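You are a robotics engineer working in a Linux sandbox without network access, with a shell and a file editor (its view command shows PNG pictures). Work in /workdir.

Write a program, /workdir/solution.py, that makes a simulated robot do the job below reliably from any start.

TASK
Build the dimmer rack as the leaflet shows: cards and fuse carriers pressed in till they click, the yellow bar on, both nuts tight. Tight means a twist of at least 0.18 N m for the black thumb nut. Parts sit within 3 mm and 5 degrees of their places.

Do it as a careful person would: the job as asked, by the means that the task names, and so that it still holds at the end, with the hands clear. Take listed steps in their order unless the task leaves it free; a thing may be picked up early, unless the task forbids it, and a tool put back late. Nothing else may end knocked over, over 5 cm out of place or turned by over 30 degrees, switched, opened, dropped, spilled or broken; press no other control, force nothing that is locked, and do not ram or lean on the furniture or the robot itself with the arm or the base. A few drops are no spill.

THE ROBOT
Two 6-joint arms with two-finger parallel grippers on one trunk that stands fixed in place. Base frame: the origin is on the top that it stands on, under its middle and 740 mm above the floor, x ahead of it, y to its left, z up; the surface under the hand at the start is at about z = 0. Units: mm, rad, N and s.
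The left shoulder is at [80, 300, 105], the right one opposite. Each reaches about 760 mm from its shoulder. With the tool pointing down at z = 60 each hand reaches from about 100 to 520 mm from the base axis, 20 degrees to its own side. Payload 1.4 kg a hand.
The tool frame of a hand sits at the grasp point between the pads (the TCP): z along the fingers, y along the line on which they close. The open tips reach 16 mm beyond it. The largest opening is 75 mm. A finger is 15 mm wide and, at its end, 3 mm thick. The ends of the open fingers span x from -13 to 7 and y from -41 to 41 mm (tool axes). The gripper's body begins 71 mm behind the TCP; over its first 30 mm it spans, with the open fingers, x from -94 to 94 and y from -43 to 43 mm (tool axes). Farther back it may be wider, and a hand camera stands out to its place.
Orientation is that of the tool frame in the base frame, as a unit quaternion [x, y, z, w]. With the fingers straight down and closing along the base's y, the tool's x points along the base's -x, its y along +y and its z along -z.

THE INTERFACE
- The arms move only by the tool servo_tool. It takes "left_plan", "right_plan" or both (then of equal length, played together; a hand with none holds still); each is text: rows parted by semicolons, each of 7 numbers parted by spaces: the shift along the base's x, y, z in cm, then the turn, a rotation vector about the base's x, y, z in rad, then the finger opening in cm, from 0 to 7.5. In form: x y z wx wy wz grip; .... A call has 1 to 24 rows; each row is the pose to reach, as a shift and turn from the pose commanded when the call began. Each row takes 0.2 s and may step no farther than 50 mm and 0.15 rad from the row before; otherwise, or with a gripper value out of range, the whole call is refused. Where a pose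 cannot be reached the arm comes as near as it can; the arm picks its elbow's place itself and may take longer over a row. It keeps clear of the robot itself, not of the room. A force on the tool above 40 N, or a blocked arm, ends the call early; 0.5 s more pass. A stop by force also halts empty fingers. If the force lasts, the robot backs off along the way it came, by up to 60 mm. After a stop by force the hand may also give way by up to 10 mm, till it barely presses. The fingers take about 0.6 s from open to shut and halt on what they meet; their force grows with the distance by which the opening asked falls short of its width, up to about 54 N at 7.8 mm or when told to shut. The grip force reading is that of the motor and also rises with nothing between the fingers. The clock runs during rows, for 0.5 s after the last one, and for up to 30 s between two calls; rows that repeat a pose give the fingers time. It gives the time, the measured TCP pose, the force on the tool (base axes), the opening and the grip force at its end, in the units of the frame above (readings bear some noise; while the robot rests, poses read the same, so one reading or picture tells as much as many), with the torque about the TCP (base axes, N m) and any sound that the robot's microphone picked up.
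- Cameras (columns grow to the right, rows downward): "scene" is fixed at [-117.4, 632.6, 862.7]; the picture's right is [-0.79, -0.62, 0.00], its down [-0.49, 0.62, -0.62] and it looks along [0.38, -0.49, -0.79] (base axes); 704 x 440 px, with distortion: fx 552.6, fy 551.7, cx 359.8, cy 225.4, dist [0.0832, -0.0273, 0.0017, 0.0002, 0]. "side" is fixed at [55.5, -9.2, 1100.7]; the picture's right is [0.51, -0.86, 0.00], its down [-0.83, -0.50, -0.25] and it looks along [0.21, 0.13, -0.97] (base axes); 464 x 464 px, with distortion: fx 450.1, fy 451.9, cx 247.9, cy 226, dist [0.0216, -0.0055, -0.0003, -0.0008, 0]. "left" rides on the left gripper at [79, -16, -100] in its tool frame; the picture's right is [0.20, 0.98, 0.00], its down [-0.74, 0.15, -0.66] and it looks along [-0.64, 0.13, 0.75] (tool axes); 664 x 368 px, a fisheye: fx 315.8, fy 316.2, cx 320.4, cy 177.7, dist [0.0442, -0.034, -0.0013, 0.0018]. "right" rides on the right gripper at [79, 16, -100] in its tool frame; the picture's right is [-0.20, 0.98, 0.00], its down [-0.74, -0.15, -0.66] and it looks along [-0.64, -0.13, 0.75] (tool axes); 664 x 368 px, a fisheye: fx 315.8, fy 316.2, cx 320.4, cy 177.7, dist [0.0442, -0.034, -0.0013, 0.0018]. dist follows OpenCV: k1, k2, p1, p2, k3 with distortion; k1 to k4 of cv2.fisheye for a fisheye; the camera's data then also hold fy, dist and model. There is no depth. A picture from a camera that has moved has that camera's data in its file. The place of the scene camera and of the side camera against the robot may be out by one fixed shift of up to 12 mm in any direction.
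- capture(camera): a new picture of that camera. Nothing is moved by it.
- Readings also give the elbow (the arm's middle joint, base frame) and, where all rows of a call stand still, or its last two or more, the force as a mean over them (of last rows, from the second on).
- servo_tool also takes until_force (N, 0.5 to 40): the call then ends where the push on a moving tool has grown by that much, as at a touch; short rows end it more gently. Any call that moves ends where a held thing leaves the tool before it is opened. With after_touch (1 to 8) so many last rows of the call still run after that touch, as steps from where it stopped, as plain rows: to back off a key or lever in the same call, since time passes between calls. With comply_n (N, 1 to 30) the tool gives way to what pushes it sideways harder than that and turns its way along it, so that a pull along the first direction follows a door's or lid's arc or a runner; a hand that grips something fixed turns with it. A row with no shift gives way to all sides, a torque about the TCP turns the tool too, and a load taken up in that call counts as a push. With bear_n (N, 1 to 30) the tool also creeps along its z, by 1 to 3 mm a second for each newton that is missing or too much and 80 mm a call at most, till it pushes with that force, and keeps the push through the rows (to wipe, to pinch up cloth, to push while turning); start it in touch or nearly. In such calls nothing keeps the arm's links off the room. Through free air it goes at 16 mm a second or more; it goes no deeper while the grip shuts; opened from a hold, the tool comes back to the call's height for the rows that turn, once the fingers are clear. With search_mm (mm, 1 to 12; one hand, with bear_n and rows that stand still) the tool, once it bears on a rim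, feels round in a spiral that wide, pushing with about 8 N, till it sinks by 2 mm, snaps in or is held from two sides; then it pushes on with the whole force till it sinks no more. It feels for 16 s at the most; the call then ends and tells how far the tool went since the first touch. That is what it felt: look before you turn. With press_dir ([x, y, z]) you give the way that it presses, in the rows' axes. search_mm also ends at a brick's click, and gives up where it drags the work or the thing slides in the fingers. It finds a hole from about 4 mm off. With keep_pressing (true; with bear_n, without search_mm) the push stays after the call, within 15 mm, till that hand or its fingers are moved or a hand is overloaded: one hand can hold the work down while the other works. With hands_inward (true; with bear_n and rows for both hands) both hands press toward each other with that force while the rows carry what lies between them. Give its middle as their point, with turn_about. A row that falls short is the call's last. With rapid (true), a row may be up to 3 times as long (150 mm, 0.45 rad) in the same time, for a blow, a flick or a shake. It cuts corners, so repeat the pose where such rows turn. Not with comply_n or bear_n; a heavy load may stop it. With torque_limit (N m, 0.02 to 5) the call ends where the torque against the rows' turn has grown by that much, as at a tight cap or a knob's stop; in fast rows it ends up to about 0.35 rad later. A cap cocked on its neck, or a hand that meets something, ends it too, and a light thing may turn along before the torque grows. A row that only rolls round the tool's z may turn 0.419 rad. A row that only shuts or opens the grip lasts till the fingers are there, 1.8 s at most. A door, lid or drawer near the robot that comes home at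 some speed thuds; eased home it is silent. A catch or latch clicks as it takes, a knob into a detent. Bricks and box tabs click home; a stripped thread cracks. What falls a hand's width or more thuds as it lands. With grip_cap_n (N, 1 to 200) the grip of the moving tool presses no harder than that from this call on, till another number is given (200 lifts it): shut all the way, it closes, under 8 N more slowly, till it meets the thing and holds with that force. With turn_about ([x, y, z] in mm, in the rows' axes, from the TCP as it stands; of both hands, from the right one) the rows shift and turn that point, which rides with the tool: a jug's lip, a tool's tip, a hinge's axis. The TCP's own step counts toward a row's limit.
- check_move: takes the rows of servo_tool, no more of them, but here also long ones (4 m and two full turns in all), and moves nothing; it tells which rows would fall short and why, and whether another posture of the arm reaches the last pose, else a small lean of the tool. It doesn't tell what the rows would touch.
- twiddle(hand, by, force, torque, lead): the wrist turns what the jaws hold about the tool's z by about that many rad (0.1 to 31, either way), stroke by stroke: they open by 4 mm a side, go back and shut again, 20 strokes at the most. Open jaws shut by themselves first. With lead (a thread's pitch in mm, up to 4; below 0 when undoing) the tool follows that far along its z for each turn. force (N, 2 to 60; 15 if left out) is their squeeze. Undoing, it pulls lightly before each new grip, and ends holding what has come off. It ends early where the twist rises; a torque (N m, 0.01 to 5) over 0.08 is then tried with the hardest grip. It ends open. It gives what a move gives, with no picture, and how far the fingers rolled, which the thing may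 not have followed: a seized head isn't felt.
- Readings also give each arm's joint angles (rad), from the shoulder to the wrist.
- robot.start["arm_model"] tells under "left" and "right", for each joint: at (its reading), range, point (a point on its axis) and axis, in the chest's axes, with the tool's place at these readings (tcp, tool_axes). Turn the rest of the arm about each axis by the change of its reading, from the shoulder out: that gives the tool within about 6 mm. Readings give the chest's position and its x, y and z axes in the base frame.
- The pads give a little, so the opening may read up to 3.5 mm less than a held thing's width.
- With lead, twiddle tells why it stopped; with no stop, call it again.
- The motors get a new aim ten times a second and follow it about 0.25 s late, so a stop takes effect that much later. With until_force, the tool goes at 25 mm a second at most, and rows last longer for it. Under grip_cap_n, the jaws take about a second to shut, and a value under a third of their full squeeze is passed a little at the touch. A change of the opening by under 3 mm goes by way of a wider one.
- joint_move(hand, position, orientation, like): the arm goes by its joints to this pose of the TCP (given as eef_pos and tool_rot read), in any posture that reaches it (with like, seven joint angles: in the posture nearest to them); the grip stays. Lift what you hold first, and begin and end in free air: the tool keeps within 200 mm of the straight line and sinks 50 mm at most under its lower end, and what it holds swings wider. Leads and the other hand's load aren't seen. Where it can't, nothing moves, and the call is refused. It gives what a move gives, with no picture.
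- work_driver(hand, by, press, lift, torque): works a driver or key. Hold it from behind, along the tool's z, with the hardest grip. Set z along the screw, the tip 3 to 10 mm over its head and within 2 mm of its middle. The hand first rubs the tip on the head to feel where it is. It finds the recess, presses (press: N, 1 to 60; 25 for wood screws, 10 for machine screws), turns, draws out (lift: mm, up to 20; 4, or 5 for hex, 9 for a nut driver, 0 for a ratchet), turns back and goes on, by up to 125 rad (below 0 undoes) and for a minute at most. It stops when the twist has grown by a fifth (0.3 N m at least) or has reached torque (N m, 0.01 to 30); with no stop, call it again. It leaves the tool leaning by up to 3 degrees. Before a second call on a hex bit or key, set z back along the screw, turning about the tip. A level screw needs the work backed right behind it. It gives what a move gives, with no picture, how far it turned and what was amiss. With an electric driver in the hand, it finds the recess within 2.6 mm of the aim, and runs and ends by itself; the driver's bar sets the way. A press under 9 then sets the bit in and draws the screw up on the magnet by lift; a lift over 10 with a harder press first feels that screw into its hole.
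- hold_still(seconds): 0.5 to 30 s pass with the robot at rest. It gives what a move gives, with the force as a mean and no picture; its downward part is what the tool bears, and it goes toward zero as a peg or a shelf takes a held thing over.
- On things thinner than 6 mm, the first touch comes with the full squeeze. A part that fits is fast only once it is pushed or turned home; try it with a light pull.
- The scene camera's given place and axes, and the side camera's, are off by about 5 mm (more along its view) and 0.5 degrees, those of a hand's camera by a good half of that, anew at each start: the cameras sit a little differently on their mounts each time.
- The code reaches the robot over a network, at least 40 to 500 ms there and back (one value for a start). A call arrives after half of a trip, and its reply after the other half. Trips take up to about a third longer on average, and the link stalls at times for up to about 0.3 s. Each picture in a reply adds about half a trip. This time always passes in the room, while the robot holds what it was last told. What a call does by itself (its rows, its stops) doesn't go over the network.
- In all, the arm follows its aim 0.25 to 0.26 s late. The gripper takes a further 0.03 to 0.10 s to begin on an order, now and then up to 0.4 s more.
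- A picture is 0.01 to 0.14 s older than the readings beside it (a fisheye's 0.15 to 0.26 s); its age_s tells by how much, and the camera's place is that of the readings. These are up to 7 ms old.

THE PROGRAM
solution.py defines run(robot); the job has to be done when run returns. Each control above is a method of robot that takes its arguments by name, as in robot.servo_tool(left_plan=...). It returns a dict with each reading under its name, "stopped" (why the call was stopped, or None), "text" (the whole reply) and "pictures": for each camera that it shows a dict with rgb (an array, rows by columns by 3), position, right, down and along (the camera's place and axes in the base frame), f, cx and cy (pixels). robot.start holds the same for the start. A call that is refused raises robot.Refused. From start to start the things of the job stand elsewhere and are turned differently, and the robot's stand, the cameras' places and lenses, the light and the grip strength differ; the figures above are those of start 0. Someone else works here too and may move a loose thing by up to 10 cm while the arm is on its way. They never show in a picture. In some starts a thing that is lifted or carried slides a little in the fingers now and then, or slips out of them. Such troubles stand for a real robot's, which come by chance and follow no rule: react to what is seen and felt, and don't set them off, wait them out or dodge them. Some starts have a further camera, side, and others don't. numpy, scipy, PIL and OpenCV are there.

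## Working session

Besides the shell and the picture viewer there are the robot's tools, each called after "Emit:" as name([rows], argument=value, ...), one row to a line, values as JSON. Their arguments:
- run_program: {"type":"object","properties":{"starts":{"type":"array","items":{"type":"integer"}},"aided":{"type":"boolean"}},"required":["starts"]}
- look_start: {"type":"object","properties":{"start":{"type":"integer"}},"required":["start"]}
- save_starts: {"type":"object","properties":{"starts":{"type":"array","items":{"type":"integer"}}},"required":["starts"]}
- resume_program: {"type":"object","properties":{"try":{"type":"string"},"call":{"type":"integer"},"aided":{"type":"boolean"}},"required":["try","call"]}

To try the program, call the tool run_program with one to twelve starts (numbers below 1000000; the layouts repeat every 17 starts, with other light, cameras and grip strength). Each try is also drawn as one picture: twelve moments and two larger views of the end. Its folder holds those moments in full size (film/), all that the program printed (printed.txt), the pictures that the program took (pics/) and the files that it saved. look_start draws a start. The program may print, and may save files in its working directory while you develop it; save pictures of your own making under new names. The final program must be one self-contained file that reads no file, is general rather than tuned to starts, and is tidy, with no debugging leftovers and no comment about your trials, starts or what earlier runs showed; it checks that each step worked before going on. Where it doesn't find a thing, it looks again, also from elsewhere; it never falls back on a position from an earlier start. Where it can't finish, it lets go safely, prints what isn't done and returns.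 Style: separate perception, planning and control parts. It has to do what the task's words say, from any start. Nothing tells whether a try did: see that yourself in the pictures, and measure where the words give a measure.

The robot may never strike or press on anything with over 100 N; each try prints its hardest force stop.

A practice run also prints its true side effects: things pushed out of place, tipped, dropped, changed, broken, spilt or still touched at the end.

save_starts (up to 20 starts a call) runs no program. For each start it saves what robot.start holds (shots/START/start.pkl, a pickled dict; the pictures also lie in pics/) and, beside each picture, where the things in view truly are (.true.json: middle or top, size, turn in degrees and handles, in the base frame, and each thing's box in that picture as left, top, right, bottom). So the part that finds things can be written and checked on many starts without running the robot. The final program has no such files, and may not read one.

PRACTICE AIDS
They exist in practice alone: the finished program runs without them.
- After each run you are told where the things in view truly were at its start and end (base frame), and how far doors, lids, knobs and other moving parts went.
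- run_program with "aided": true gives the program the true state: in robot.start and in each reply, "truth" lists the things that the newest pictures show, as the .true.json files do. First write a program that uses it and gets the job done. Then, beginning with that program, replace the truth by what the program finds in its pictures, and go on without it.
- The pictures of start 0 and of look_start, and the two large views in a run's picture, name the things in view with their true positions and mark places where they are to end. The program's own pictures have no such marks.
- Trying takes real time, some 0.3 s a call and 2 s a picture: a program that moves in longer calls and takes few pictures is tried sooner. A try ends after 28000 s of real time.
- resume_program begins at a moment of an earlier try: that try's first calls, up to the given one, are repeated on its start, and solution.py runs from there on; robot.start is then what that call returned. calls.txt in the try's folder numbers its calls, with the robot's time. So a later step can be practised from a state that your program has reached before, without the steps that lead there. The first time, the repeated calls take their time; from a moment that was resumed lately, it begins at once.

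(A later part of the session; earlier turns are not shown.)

```bash
cd /workdir && ls -la . src dev tmp | head -150 && wc -l src/*.py
```

```text
.:
total 104
drwxr-xr-x  9 agent agent  4096 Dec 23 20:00 .
drwxr-xr-x 22 root  root   4096 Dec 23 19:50 ..
drwxr-xr-x  2 agent agent  4096 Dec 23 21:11 dev
drwxr-xr-x  2 agent agent  4096 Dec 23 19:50 pics
drwxr-xr-x 18 agent agent  4096 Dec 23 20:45 runs
drwxr-xr-x 27 agent agent  4096 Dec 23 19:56 shots
-rw-r--r--  1 agent agent 64741 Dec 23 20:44 solution.py
drwxr-xr-x  2 agent agent  4096 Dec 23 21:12 src
drwxr-xr-x  3 agent agent  4096 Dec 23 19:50 start0
drwxr-xr-x  2 agent agent  4096 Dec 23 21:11 tmp

dev:
total 96
drwxr-xr-x 2 agent agent 4096 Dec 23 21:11 .
drwxr-xr-x 9 agent agent 4096 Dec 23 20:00 ..
-rw-r--r-- 1 agent agent  318 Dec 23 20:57 allfind.sh
-rw-r--r-- 1 agent agent 5655 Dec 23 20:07 ba.py
-rw-r--r-- 1 agent agent  372 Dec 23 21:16 build.py
-rw-r--r-- 1 agent agent 1686 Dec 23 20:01 ex1.py
-rw-r--r-- 1 agent agent 1137 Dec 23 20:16 ex2.py
-rw-r--r-- 1 agent agent 3889 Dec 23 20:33 explore_common.py
-rw-r--r-- 1 agent agent 1246 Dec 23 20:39 fake.py
-rw-r--r-- 1 agent agent 2076 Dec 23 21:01 findtest.py
-rw-r--r-- 1 agent agent 2435 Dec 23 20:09 gauge.py
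-rw-r--r-- 1 agent agent 1470 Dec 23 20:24 geo.py
-rw-r--r-- 1 agent agent 2130 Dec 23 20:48 geofit.py
-rw-r--r-- 1 agent agent 2442 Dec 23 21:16 hooks.py
-rw-r--r-- 1 agent agent 1841 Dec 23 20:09 kfit.py
-rw-r--r-- 1 agent agent  957 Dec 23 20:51 layouts.py
-rw-r--r-- 1 agent agent  366 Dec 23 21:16 load.py
-rw-r--r-- 1 agent agent 1781 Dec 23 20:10 mos.py
-rw-r--r-- 1 agent agent 2586 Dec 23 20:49 mosaic.py
-rw-r--r-- 1 agent agent  834 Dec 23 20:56 partdata.py
-rw-r--r-- 1 agent agent 1920 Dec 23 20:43 replay.py
-rw-r--r-- 1 agent agent  671 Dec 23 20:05 sheet.py
-rw-r--r-- 1 agent agent 2843 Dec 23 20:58 train.py

src:
total 128
drwxr-xr-x 2 agent agent  4096 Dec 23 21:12 .
drwxr-xr-x 9 agent agent  4096 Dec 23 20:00 ..
-rw-r--r-- 1 agent agent  6638 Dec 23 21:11 a_base.py
-rw-r--r-- 1 agent agent 14937 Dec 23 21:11 b_shapes.py
-rw-r--r-- 1 agent agent 15750 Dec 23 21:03 c_view.py
-rw-r--r-- 1 agent agent  8157 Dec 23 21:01 d_calib.py
-rw-r--r-- 1 agent agent  9303 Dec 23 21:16 d_find.py
-rw-r--r-- 1 agent agent  7115 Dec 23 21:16 e_scene.py
-rw-r--r-- 1 agent agent  7369 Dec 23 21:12 f_plan.py
-rw-r--r-- 1 agent agent 13765 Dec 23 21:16 f_plan2.py
-rw-r--r-- 1 agent agent  5100 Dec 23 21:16 g_control.py
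-rw-r--r-- 1 agent agent 17869 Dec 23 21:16 h_job.py

tmp:
total 12612
drwxr-xr-x 2 agent agent    4096 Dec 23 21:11 .
drwxr-xr-x 9 agent agent    4096 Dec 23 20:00 ..
-rw-r--r-- 1 agent agent 4250725 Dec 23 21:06 a.png
-rw-r--r-- 1 agent agent  868725 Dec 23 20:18 b.png
-rw-r--r-- 1 agent agent    1199 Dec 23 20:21 c.py
-rw-r--r-- 1 agent agent    1268 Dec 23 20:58 c1.py
-rw-r--r-- 1 agent agent     819 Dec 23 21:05 c2.py
-rw-r--r-- 1 agent agent   72346 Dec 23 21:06 f.txt
-rw-r--r-- 1 agent agent   37678 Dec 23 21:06 f1.txt
-rw-r--r-- 1 agent agent   34668 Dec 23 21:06 f2.txt
-rw-r--r-- 1 agent agent    3030 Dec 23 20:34 fing.py
-rw-r--r-- 1 agent agent    1982 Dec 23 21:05 found_006_start0.pkl
-rw-r--r-- 1 agent agent    1982 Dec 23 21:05 found_006_start11.pkl
-rw-r--r-- 1 agent agent    1982 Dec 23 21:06 found_007_start1.pkl
-rw-r--r-- 1 agent agent    1982 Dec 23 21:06 found_007_start15.pkl
-rw-r--r-- 1 agent agent    1982 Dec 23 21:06 found_007_start2.pkl
-rw-r--r-- 1 agent agent    1982 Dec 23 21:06 found_007_start3.pkl
-rw-r--r-- 1 agent agent    1982 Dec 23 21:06 found_007_start4.pkl
-rw-r--r-- 1 agent agent    1818 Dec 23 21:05 found_007_start5.pkl
-rw-r--r-- 1 agent agent    1982 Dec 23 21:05 found_007_start6.pkl
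-rw-r--r-- 1 agent agent    1982 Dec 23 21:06 found_007_start8.pkl
-rw-r--r-- 1 agent agent    1982 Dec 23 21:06 found_007_start9.pkl
-rw-r--r-- 1 agent agent     426 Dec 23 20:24 g.py
-rw-r--r-- 1 agent agent    1470 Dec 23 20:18 g2.py
-rw-r--r-- 1 agent agent    1386 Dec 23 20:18 g3.py
-rw-r--r-- 1 agent agent     972 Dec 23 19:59 k0.py
-rw-r--r-- 1 agent agent     699 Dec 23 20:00 k1.py
-rw-r--r-- 1 agent agent    1869 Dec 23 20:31 k2.py
-rw-r--r-- 1 agent agent     278 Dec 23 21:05 leaf_006_start0.pkl
-rw-r--r-- 1 agent agent     278 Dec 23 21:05 leaf_006_start11.pkl
-rw-r--r-- 1 agent agent     278 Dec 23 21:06 leaf_007_start1.pkl
-rw-r--r-- 1 agent agent     278 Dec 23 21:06 leaf_007_start15.pkl
-rw-r--r-- 1 agent agent     278 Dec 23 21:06 leaf_007_start2.pkl
-rw-r--r-- 1 agent agent     278 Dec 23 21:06 leaf_007_start3.pkl
-rw-r--r-- 1 agent agent     278 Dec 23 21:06 leaf_007_start4.pkl
-rw-r--r-- 1 agent agent     278 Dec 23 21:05 leaf_007_start5.pkl
-rw-r--r-- 1 agent agent     278 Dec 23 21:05 leaf_007_start6.pkl
-rw-r--r-- 1 agent agent     278 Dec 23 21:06 leaf_007_start8.pkl
-rw-r--r-- 1 agent agent     278 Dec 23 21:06 leaf_007_start9.pkl
-rw-r--r-- 1 agent agent    4310 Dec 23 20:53 load.txt
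-rw-r--r-- 1 agent agent 2574111 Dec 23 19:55 m0.png
-rw-r--r-- 1 agent agent 2770748 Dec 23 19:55 m1.png
-rw-r--r-- 1 agent agent     853 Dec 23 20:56 m1.py
-rw-r--r-- 1 agent agent 2102007 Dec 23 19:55 m2.png
-rw-r--r-- 1 agent agent     535 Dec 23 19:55 mont.py
-rw-r--r-- 1 agent agent     424 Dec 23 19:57 mont2.py
-rw-r--r-- 1 agent agent    2146 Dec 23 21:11 p1.py
-rw-r--r-- 1 agent agent     973 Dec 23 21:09 q1.py
-rw-r--r-- 1 agent agent     131 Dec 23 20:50 s1.py
-rw-r--r-- 1 agent agent     365 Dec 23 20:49 t.py
-rw-r--r-- 1 agent agent    2209 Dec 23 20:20 w.py
-rw-r--r-- 1 agent agent    1258 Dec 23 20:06 z.py
   172 src/a_base.py
   248 src/b_shapes.py
   265 src/c_view.py
   162 src/d_calib.py
   178 src/d_find.py
   135 src/e_scene.py
   135 src/f_plan.py
   240 src/f_plan2.py
   119 src/g_control.py
   349 src/h_job.py
  2003 total
```

```bash
cd /workdir && cat src/a_base.py src/b_shapes.py
```

```text
import functools
import math

import cv2
import numpy as np
from scipy import ndimage
from scipy.sparse.csgraph import dijkstra
from scipy.spatial import ConvexHull
from scipy.spatial.transform import Rotation

# =====================================================================================
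# Geometry helpers (mm, rad; poses are 4 x 4 matrices)
# =====================================================================================

EX, EY, EZ = np.eye(3)
ORIGIN = np.eye(4)
HANDS = ("left", "right")


def other_hand(hand):
    return "right" if hand == "left" else "left"


def unit(v):
    v = np.asarray(v, float)
    return v / np.maximum(np.linalg.norm(v, axis=-1, keepdims=True), 1e-12)


def rot(vector):
    return Rotation.from_rotvec(np.asarray(vector, float)).as_matrix()


def rotvec(matrix):
    return Rotation.from_matrix(matrix).as_rotvec()


def pose(R=np.eye(3), p=(0.0, 0.0, 0.0)):
    R, p = np.asarray(R, float), np.asarray(p, float)
    T = np.zeros(np.broadcast_shapes(R.shape[:-2], p.shape[:-1]) + (4, 4))
    T[..., :3, :3], T[..., :3, 3], T[..., 3, 3] = R, p, 1.0
    return T


def shift(x=0.0, y=0.0, z=0.0):
    return pose(p=(x, y, z))


def spin(axis, angle):
    return pose(rot(np.multiply.outer(angle, axis)))


def inv(T):
    R = np.swapaxes(T[..., :3, :3], -1, -2)
    return pose(R, -(R @ T[..., :3, 3:])[..., 0])


def apply(T, points):
    """Points (n x 3) moved by a pose, or by each of a stack of poses."""
    points = np.asarray(points, float)
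    if points.ndim == 1:
        return T[..., :3, :3] @ points + T[..., :3, 3]
    return points @ np.swapaxes(T[..., :3, :3], -1, -2) + T[..., None, :3, 3]


def moved(T, by):
    """The pose shifted along the axes that it is given in."""
    return pose(T[..., :3, :3], T[..., :3, 3] + by)


def small(step):
    """The pose for a shift and a rotation vector, given as six numbers."""
    step = np.asarray(step, float)
    return pose(rot(step[..., 3:].reshape(-1, 3)).reshape(step.shape[:-1] + (3, 3)), step[..., :3])


def six(T):
    return np.concatenate([T[..., :3, 3], rotvec(T[..., :3, :3].reshape(-1, 3, 3)).reshape(T.shape[:-2] + (3,))], -1)


def frame(z, y_hint):
    """Axes with the given z and a y as near to the hint as can be."""
    z = unit(z)
    x = unit(np.cross(y_hint, z))
    return np.stack([x, np.cross(z, x), np.broadcast_to(z, x.shape)], axis=-1)


def gap_between(A, B):
    """Distance and angle between two poses."""
    cosine = ((A[..., :3, :3] * B[..., :3, :3]).sum(axis=(-1, -2)) - 1) / 2
    return np.linalg.norm(A[..., :3, 3] - B[..., :3, 3], axis=-1), np.arccos(np.clip(cosine, -1, 1))


def blend(A, B, share):
    turn = rotvec(B[:3, :3] @ A[:3, :3].T)
    share = np.asarray(share, float)
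    return pose(rot(np.multiply.outer(share, turn)) @ A[:3, :3],
                A[:3, 3] + np.multiply.outer(share, B[:3, 3] - A[:3, 3]))


# =====================================================================================
# Arm kinematics. Both arms use one convention: yaw, three pitches, wrist yaw, roll.
# =====================================================================================

ARM_BASE = {"left": np.array([60.0, 300.0, 105.0]), "right": np.array([60.0, -300.0, 105.0])}
SHOULDER_OUT, UPPER_ARM, FOREARM, WRIST_LINK = 20.0, 264.0, (245.0, 60.0), 74.0
WRIST_TO_TCP = np.array([44.0, 0.0, 166.3])
TOOL_AT_ZERO = np.array([[0.0, 0.0, 1.0], [0.0, 1.0, 0.0], [-1.0, 0.0, 0.0]])
JOINT_LOW = np.array([-2.5, -1.5359, -1.5359, -1.5359, -1.5359, -2.0595])
JOINT_HIGH = np.array([2.5, 2.0595, 1.4835, 1.5359, 1.5359, 2.0595])


def axis_turn(axis, angle):
    c, s = np.cos(angle), np.sin(angle)
    i, j = (axis + 1) % 3, (axis + 2) % 3
    R = np.zeros(np.shape(angle) + (3, 3))
    R[..., axis, axis], R[..., i, i], R[..., j, j], R[..., i, j], R[..., j, i] = 1.0, c, c, -s, s
    return R


def arm_chain(hand, q):
    """Shoulder, elbow, forearm end and wrist points, the joint axes and the tool's pose."""
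    q = np.asarray(q, float)
    R1 = axis_turn(2, q[..., 0])
    R2 = R1 @ axis_turn(1, q[..., 1])
    R3 = R2 @ axis_turn(1, q[..., 2])
    R4 = R3 @ axis_turn(1, q[..., 3])
    R5 = R4 @ axis_turn(2, q[..., 4])
    tool = R5 @ axis_turn(0, q[..., 5]) @ TOOL_AT_ZERO
    shoulder = ARM_BASE[hand] + SHOULDER_OUT * R1[..., 0]
    elbow = shoulder + UPPER_ARM * R2[..., 2]
    fore = elbow + FOREARM[0] * R3[..., 0] + FOREARM[1] * R3[..., 2]
    wrist = fore + WRIST_LINK * R4[..., 0]
    points = np.stack([shoulder, elbow, fore, wrist], axis=-2)
    axes = np.stack([R1[..., 2], R1[..., 1], R1[..., 1], R1[..., 1], R4[..., 2], R5[..., 0]], axis=-2)
    return points, axes, pose(tool, wrist + tool @ WRIST_TO_TCP)


def forward(hand, q):
    return arm_chain(hand, q)[2]


def inverse(hand, T):
    """Joint angles for tool poses, and their least distance from a joint's end (below 0: out of reach)."""
    R = T[..., :3, :3]
    wrist = T[..., :3, 3] - R @ WRIST_TO_TCP - ARM_BASE[hand]
    yaw = np.arctan2(wrist[..., 1], wrist[..., 0])
    M = axis_turn(2, -yaw) @ R @ TOOL_AT_ZERO.T
    wrist_yaw = np.arcsin(np.clip(M[..., 1, 0], -1, 1))
    pitch = np.arctan2(-M[..., 2, 0], M[..., 0, 0])
    pitch = np.where(pitch < -2.0, pitch + 2 * math.pi, pitch)
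    roll = np.arctan2(-M[..., 1, 2], M[..., 1, 1])
    out = np.hypot(wrist[..., 0], wrist[..., 1]) - SHOULDER_OUT - WRIST_LINK * np.cos(pitch)
    up = wrist[..., 2] + WRIST_LINK * np.sin(pitch)
    span, fore = np.hypot(out, up), math.hypot(*FOREARM)
    cosine = (span ** 2 - UPPER_ARM ** 2 - fore ** 2) / (2 * UPPER_ARM * fore)
    bend = np.arccos(np.clip(cosine, -1, 1))
    shoulder = np.arctan2(out, up) - np.arctan2(fore * np.sin(bend), UPPER_ARM + fore * np.cos(bend))
    elbow = bend - math.atan2(FOREARM[0], FOREARM[1])
    q = np.stack([yaw, shoulder, elbow, pitch - shoulder - elbow, wrist_yaw, roll], axis=-1)
    margin = np.minimum(q - JOINT_LOW, JOINT_HIGH - q).min(axis=-1)
    return q, np.minimum(margin, np.where(cosine > 0.9, 3.0 * (0.96 - cosine), 1.0))


def gravity_torques(hand, q):
    """The torques (N m) with which the arm's own weight loads its joints."""
    points, axes, tool = arm_chain(hand, q)
    shoulder, elbow, fore, wrist = np.moveaxis(points, -2, 0)
    weights = [(11.8, (shoulder + elbow) / 2), (9.8, (elbow + fore) / 2), (3.9, fore), (3.9, wrist),
               (7.8, apply(tool, (30.0, 0.0, -100.0)))]
    levers = [sum(weight * (at - pivot) for weight, at in weights[first:]) for pivot, first in
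              zip((shoulder, shoulder, elbow, fore, wrist, wrist), (0, 0, 1, 3, 4, 4))]
    return (np.cross(np.stack(levers, axis=-2), -EZ) * axes).sum(axis=-1) / 1000


# =====================================================================================
# Shapes of the kit, the bench and the robot, as unions of convex solids.
# The world frame lies on the bench under the middle of the kitting board, x ahead, z up.
# =====================================================================================

BOARD, MAT, GREY, BLACK, BLUE, RED, GREEN, PCB, YELLOW, GOLD, ORANGE, PINK, METAL, HOLE, ANY = range(15)


class Solid:
    """A convex solid. Its corners give its faces and edges; the top face may have a colour of its own."""

    def __init__(self, corners, colour, top=None, round_=False, traced=True):
        self.corners, self.traced = np.asarray(corners, float), traced
        planes = ConvexHull(self.corners).equations
        self.planes = planes[np.sort(np.unique(planes.round(4) + 0.0, axis=0, return_index=True)[1])]
        self.on_face = np.abs(self.corners @ self.planes[:, :3].T + self.planes[:, 3]).T < 1e-3
        self.colours = np.where(self.planes[:, 2] > 0.99, colour if top is None else top, colour)
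        self.edges = []
        for i, j in zip(*np.where(np.triu(self.on_face.astype(int) @ self.on_face.T, 1) == 2)):
            a, b = self.corners[self.on_face[i] & self.on_face[j]]
            smooth = round_ and self.planes[i, :3] @ self.planes[j, :3] > 0.8
            self.edges.append((a, b, self.planes[i, :3], self.planes[j, :3], smooth))

    def surface(self, step, rng):
        """Points spread over the faces: place, normal, colour and the area that each stands for."""
        rows = []
        for plane, on, colour in zip(self.planes, self.on_face, self.colours):
            corners = self.corners[on]
            along = max((corners[k] - corners[k - 1] for k in range(len(corners))), key=np.linalg.norm)
            along = min((b - a for a, b, n1, n2, _ in self.edges if max(n1 @ plane[:3], n2 @ plane[:3]) > 0.999),
                        key=lambda edge: -abs(unit(edge) @ along))
            axes = frame(plane[:3], along)
            flat = corners @ axes
            low, size = flat.min(axis=0), np.ptp(flat, axis=0)
            counts = np.maximum(np.round(size[:2] / step), 1).astype(int)
            grid = (np.stack(np.meshgrid(*map(np.arange, counts)), -1).reshape(-1, 2)
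                    + rng.uniform(0.15, 0.85, (counts.prod(), 2)))
            points = (low + np.c_[grid * size[:2] / counts, np.zeros(len(grid))]) @ axes.T
            inside = (points @ self.planes[:, :3].T + self.planes[:, 3]).max(axis=1) < 1e-2
            rows += [(*p, *plane[:3], colour, size[0] * size[1] / len(grid)) for p in points[inside]]
        return rows


def box(x, y, z, colour, **more):
    return Solid([(a, b, c) for a in x for b in y for c in z], colour, **more)


def cylinder(x, y, radius, z, colour, sides=16, **more):
    angles = np.arange(sides) * 2 * math.pi / sides
    radius *= 2 / (1 + math.cos(math.pi / sides))
    return Solid([(x + radius * math.cos(a), y + radius * math.sin(a), c) for a in angles for c in z],
                 colour, round_=True, **more)


class Body:
    """A rigid thing: its solids, points along its edges, and rays and distances against it."""

    def __init__(self, solids, edge_step=4.0):
        self.solids = solids
        self.planes = np.concatenate([s.planes for s in solids]).astype(np.float32)
        self.colours = np.concatenate([s.colours for s in solids])
        self.first = np.cumsum([0] + [len(s.planes) for s in solids])
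        self.low = np.array([s.corners.min(axis=0) for s in solids])
        self.high = np.array([s.corners.max(axis=0) for s in solids])
        self.corners = np.concatenate([s.corners for s in solids])
        self.middle = (self.low.min(axis=0) + self.high.max(axis=0)) / 2
        self.radius = np.linalg.norm(self.corners - self.middle, axis=1).max()
        rows = np.zeros((0, 13))
        for a, b, n1, n2, smooth in (edge for s in solids if s.traced for edge in s.edges):
            count = max(int(round(np.linalg.norm(b - a) / edge_step)), 1)
            points = a + np.outer((np.arange(count) + 0.5) / count, b - a)
            rows = np.r_[rows, np.c_[points, np.tile(np.r_[unit(b - a), n1, n2, smooth], (count, 1))]]
        rows = rows[self.distance(rows[:, :3] + 0.2 * (rows[:, 6:9] + rows[:, 9:12]), 2.0) > 0]
        self.edge, self.tangent, self.smooth = rows[:, :3], rows[:, 3:6], rows[:, 12] > 0
        self.sides = rows[:, 6:12].reshape(-1, 2, 3)

    def distance(self, points, within=60.0):
        """Signed distance of points from the body (never too large), at most the given bound."""
        flat = np.asarray(points, np.float32).reshape(-1, 3)
        best = np.full(len(flat), within, np.float32)
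        if len(flat):
            x, y, z = np.ascontiguousarray(flat.T)
            low, high = self.low - within, self.high + within
            for k in np.where(((low < flat.max(axis=0)) & (high > flat.min(axis=0))).all(axis=1))[0]:
                near = np.flatnonzero((z < high[k, 2]) & (y > low[k, 1]) & (y < high[k, 1])
                                      & (x > low[k, 0]) & (x < high[k, 0]) & (z > low[k, 2]))
                planes = self.planes[self.first[k]:self.first[k + 1]]
                outside = planes[:, :3] @ flat[near].T + planes[:, 3:]
                if len(planes) == 6:
                    depth = np.linalg.norm(np.maximum(outside, 0), axis=0) + np.minimum(outside.max(axis=0), 0)
                else:
                    depth = outside.max(axis=0)
                best[near] = np.minimum(best[near], depth)
        return best.reshape(np.shape(points)[:-1])

    def cast(self, origin, rays):
        """How far unit rays from one point go till they meet the body, and which face they meet."""
        depth, face = np.full(len(rays), np.inf), np.zeros(len(rays), int)
        rays = np.asarray(rays, np.float32)
        to_solid = (self.low + self.high) / 2 - origin
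        spare = (to_solid ** 2).sum(axis=1) - ((self.high - self.low) ** 2).sum(axis=1) / 4
        aimed = to_solid.astype(np.float32) @ rays.T > np.where(spare > 0, np.sqrt(abs(spare)), -np.inf)[:, None]
        for k in np.where(aimed.any(axis=1))[0]:
            near = np.flatnonzero(aimed[k])
            planes = self.planes[self.first[k]:self.first[k + 1]]
            slope = planes[:, :3] @ rays[near].T + 1e-12
            reach = -(planes[:, :3] @ origin + planes[:, 3])[:, None] / slope
            entry = np.where(slope < 0, reach, -np.inf)
            enters = entry.max(axis=0)
            hit = (enters > 0) & (enters < np.where(slope > 0, reach, np.inf).min(axis=0)) & (enters < depth[near])
            depth[near[hit]], face[near[hit]] = enters[hit], self.first[k] + entry[:, hit].argmax(axis=0)
        return depth, face


class Skin:
    """Points on the outside of a body, and the area that each shows when seen from each of many sides."""

    def __init__(self, body, step, keep=None):
        rng = np.random.default_rng(0)
        rows = np.array([row for solid in body.solids for row in solid.surface(step, rng)])
        rows = rows[body.distance(rows[:, :3] + 0.3 * rows[:, 3:6], 2.0) > 0]
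        rows = np.float32(rows if keep is None else rows[keep(rows[:, :3], rows[:, 3:6], rows[:, 7])])
        self.points, self.normals, self.colours = rows[:, :3], rows[:, 3:6], rows[:, 6].astype(np.int32)
        height, around = np.linspace(-0.995, 0.995, 200), np.arange(200) * 2.39996
        self.sides = np.c_[np.sqrt(1 - height ** 2)[:, None] * np.c_[np.cos(around), np.sin(around)], height]
        eyes = body.middle + 2000 * self.sides
        self.middle, self.areas = body.middle, rows[:, 7] * np.array(
            [body.cast(eye, unit(self.points + 0.3 * self.normals - eye))[0]
             > np.linalg.norm(self.points - eye, axis=1) - 2 for eye in eyes])


SLOT_X, SLOT_Y, SEAT_Z = -24.0, (60.0, 30.0, 0.0, -30.0, -60.0), 22.0
RACK_TOP, GUIDE_TOP = 102.5, 100.0
STUDS, STUD_TOP = ((-68.0, 104.5), (-68.0, -104.5)), 123.0
SOCKETS, SOCKET_TOP = ((-112.0, 50.0), (-112.0, 0.0), (-112.0, -50.0)), 52.0
BOARD_TOP = 8.0
HANDLE, HANDLE_HALF = np.array([10.0, 0.0, 90.0]), np.array([21.7, 5.6, 10.0])


def fixture_solids():
    """The kitting board with its holders, and the rack's case on it."""
    solids = [box((-150, 150), (-380, 380), (0, BOARD_TOP), BLACK, top=BOARD),
              box((-132, 32), (-120, 120), (BOARD_TOP, 19), GREY),
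              box((-130, -80), (-100, 100), (18, 28), GREY),
              box((-80, -76), (-80, 80), (18, GUIDE_TOP), GREY, top=METAL),
              box((28, 32), (-80, 80), (18, GUIDE_TOP), GREY, top=METAL),
              box((-76, 28), (-80, 80), (18, 20), PCB, traced=False)]
    for side in (1, -1):
        solids.append(box((-80, 32), (79.5 * side, 120 * side), (18, RACK_TOP), GREY))
        for x in ((-139, -112), (13, 39)):
            solids.append(box(x, (101 * side, 127 * side), (BOARD_TOP, 14), GREY, traced=False))
    solids += [cylinder(x, y, 2.5, (RACK_TOP, STUD_TOP), METAL, sides=8) for x, y in STUDS]
    solids += [cylinder(x, y, 10, (28, SOCKET_TOP), BLACK) for x, y in SOCKETS]
    solids += [box(x, (y + side * 4, y + side * 8), (20, GUIDE_TOP), METAL)
               for y in SLOT_Y for side in (1, -1) for x in ((-76, -70.5), (22.5, 28))]
    solids += [box((x - 6, x + 6), (y - 6.6, y + 6.6), (BOARD_TOP, 44), GREY)
               for y in (310, 250, 190, -190, -250) for x in (45, -55)]
    solids += [box((-134, -106), (y - 4, y + 4), (BOARD_TOP, 22), GREY, traced=False) for y in (182, 322)]
    solids += [cylinder(-115, y, 11, (BOARD_TOP, 32), PINK) for y in (-265, -305, -345)]
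    solids += [cylinder(-115, y, 2.5, (BOARD_TOP, 20), GREY, sides=8, traced=False) for y in (-165, -220)]
    return solids


def card_solids(colour, *components):
    """A card upright: x along its plate, y out of its solder side, z up from the end of its connector."""
    return [box((-50, 50), (-0.9, 0.9), (8, 78), PCB),
            box((-36, 12), (-1.2, 1.2), (0, 8), GOLD),
            box((-56, 56), (-13, 13), (78, 80), colour),
            box(*zip(HANDLE - HANDLE_HALF, HANDLE + HANDLE_HALF), colour),
            *(box(x, (-height, -0.9), z, tint, traced=False) for x, z, height, tint in components)]


FIXTURE = Body(fixture_solids(), edge_step=6.0)
ROOM = Body([box((-425, 425), (-600, 600), (-200, 0), MAT, traced=False),
             box((425, 900), (-1200, 1200), (-200, 1500), ANY, traced=False),
             box((-1200, 900), (-1200, -600), (-200, 1500), ANY, traced=False),
             box((-425, 425), (610, 1400), (-200, 120), ANY, traced=False),
             box((130, 425), (610, 1400), (0, 280), ANY, traced=False)])
LEAFLET = Body([Solid([(x, y, z) for y in (-210, 210) for x, z in ((-96, 0), (96, 0), (96, 265))],
                      ANY, traced=False)])
SHAPES = {
    "power card": Body(card_solids(RED, ((-34, -2), (30, 58), 12.5, BLUE), ((6, 32), (38, 50), 12, BLACK))),
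    "control card": Body(card_solids(GREEN, ((-36, 36), (22, 62), 4, ANY))),
    "triac card": Body(card_solids(BLUE, ((-31, -9), (39, 61), 11, ORANGE), ((-30, -10), (22, 30), 9, YELLOW),
                                   ((7, 33), (35, 60), 11, BLACK))),
    "fuse carrier": Body([cylinder(0, 0, 8, (22, 39.9), BLACK), cylinder(0, 0, 6.4, (39.9, 40), ORANGE),
                          cylinder(0, 0, 3.4, (5, 22), METAL, sides=8), cylinder(0, 0, 2.6, (0, 5), METAL, sides=8)],
                         edge_step=2.5),
    "nut": Body([cylinder(0, 0, 12.8, (5, 14.95), BLACK, sides=20), cylinder(0, 0, 7, (0.05, 5), BLACK, sides=12),
                 cylinder(0, 0, 3, (0, 15), HOLE, sides=12)], edge_step=2.5),
    "bar": Body([box((-7, 7), (-118, 118), (0, 10), YELLOW)]
                + [cylinder(0, y, 3.5, (-0.05, 10.05), HOLE, sides=12) for y in (105, -105)]),
}
CARDS, ROUND = ("power card", "control card", "triac card"), ("fuse carrier", "nut")
KIT = {"control card": 1, "power card": 1, "triac card": 3, "bar": 1, "fuse carrier": 3, "nut": 2}

# The gripper in the tool's axes. A finger by levels: z, back, front and thickness.
FULL_OPENING, TIP, REACH = 75.0, 13.0, 14.0
FINGER_LEVELS = np.array([(TIP, -6.5, 6.5, 2.0), (-15, -28.5, 7.8, 6.3), (-44, -54, 9.5, 18), (-66, -92, 13, 30)])
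LEFT_MOUNT = pose(frame((-0.643, 0.133, 0.7541), (-0.7385, 0.153, -0.6567)), (79.0, -16.3, -100.4))
MOUNT = {"left": LEFT_MOUNT, "right": np.diag([1, -1, 1, 1.0]) @ LEFT_MOUNT @ np.diag([-1, 1, 1, 1.0])}


def finger_solids(side, out=0.0, grow=0.0, colour=ANY):
    return [Solid([(x, (y + out) * side, z + grow * (z == TIP)) for z, back, front, thick in FINGER_LEVELS[k:k + 2]
                   for x in (back - grow, front + grow) for y in (-grow, thick + grow)], colour, traced=k == 0)
            for k in range(3)]


@functools.cache
def gripper_balls(hand, opening):
    """Balls (x, y, z, radius) that fill the gripper of a hand, or of either one."""
    balls, z = [], REACH - 1.5
    while z > -62:
        back, front, thick = (np.interp(-z, -FINGER_LEVELS[:, 0], FINGER_LEVELS[:, k]) for k in (1, 2, 3))
        radius = max(thick / 2 + 0.3, 1.5)
        count = int(math.ceil((front - back - 2 * radius) / (1.3 * radius + 3))) + 1
        balls += [(x, side * (opening / 2 + radius), z, radius)
                  for x in np.linspace(back + radius, front - radius, count) for side in (1, -1)]
        z -= 0.8 * radius + 3
    y = MOUNT[hand][1, 3] if hand else 0.0
    balls += [(x, b, -76, 17) for x in (-78, -56, -33, -10) for b in (-33, -11, 11, 33)]
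    balls += [(-44, 0, c, 34) for c in (-108, -138, -168)] + [(x, y / 2, -112, 13) for x in (0, 20, 40, 60)]
    return np.array(balls + [(82, y + b, -110, 20) for b in (-7, 7)])


FINGERS = {side: Body(finger_solids(side, grow=0.7)) for side in (1, -1)}
OPEN_FINGERS = Body([s for side in (1, -1) for s in finger_solids(side, FULL_OPENING / 2, colour=BLACK)], 1.5)
PALM = Body([box((-92, 14), (-47, 47), (-90, -58), ANY), box((-78, -10), (-34, 34), (-200, -90), ANY)])
CAMERA_ARM = Body([box((-10, 66), (-20, 20), (-122, -102), ANY), box((62, 100), (-40, 40), (-128, -92), ANY)])
LINKS = [Body([box((-45, 45), (-42, 42), (-42, length + 42), ANY)])
         for length in (UPPER_ARM, math.hypot(*FOREARM), WRIST_LINK, 45.0)]
STAND = Body([cylinder(0, 0, 48, (0, 80), ANY, sides=10), box((-160, 32), (-32, 32), (80, 900), ANY)]
             + [solid for x, y, _ in ARM_BASE.values() for solid in (
                 box((x - 38, x + 38), (y - 102, y + 102), (0, 6), ANY), cylinder(x, y, 42, (0, 135), ANY, sides=10))])


def gripper_things(tool, gap):
    return [(PALM, tool)] + [(FINGERS[side], tool @ shift(y=side * gap / 2)) for side in (1, -1)]


def link_ends(hand, q):
    """Both ends of each link of the arm, the pitch axis, and the tool's pose."""
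    points, axes, tool = arm_chain(hand, q)
    motor = points[..., 3:, :] + 45.0 * axes[..., 4:5, :]
    return points, np.concatenate([points[..., 1:, :], motor], axis=-2), axes[..., 1, :], tool
```

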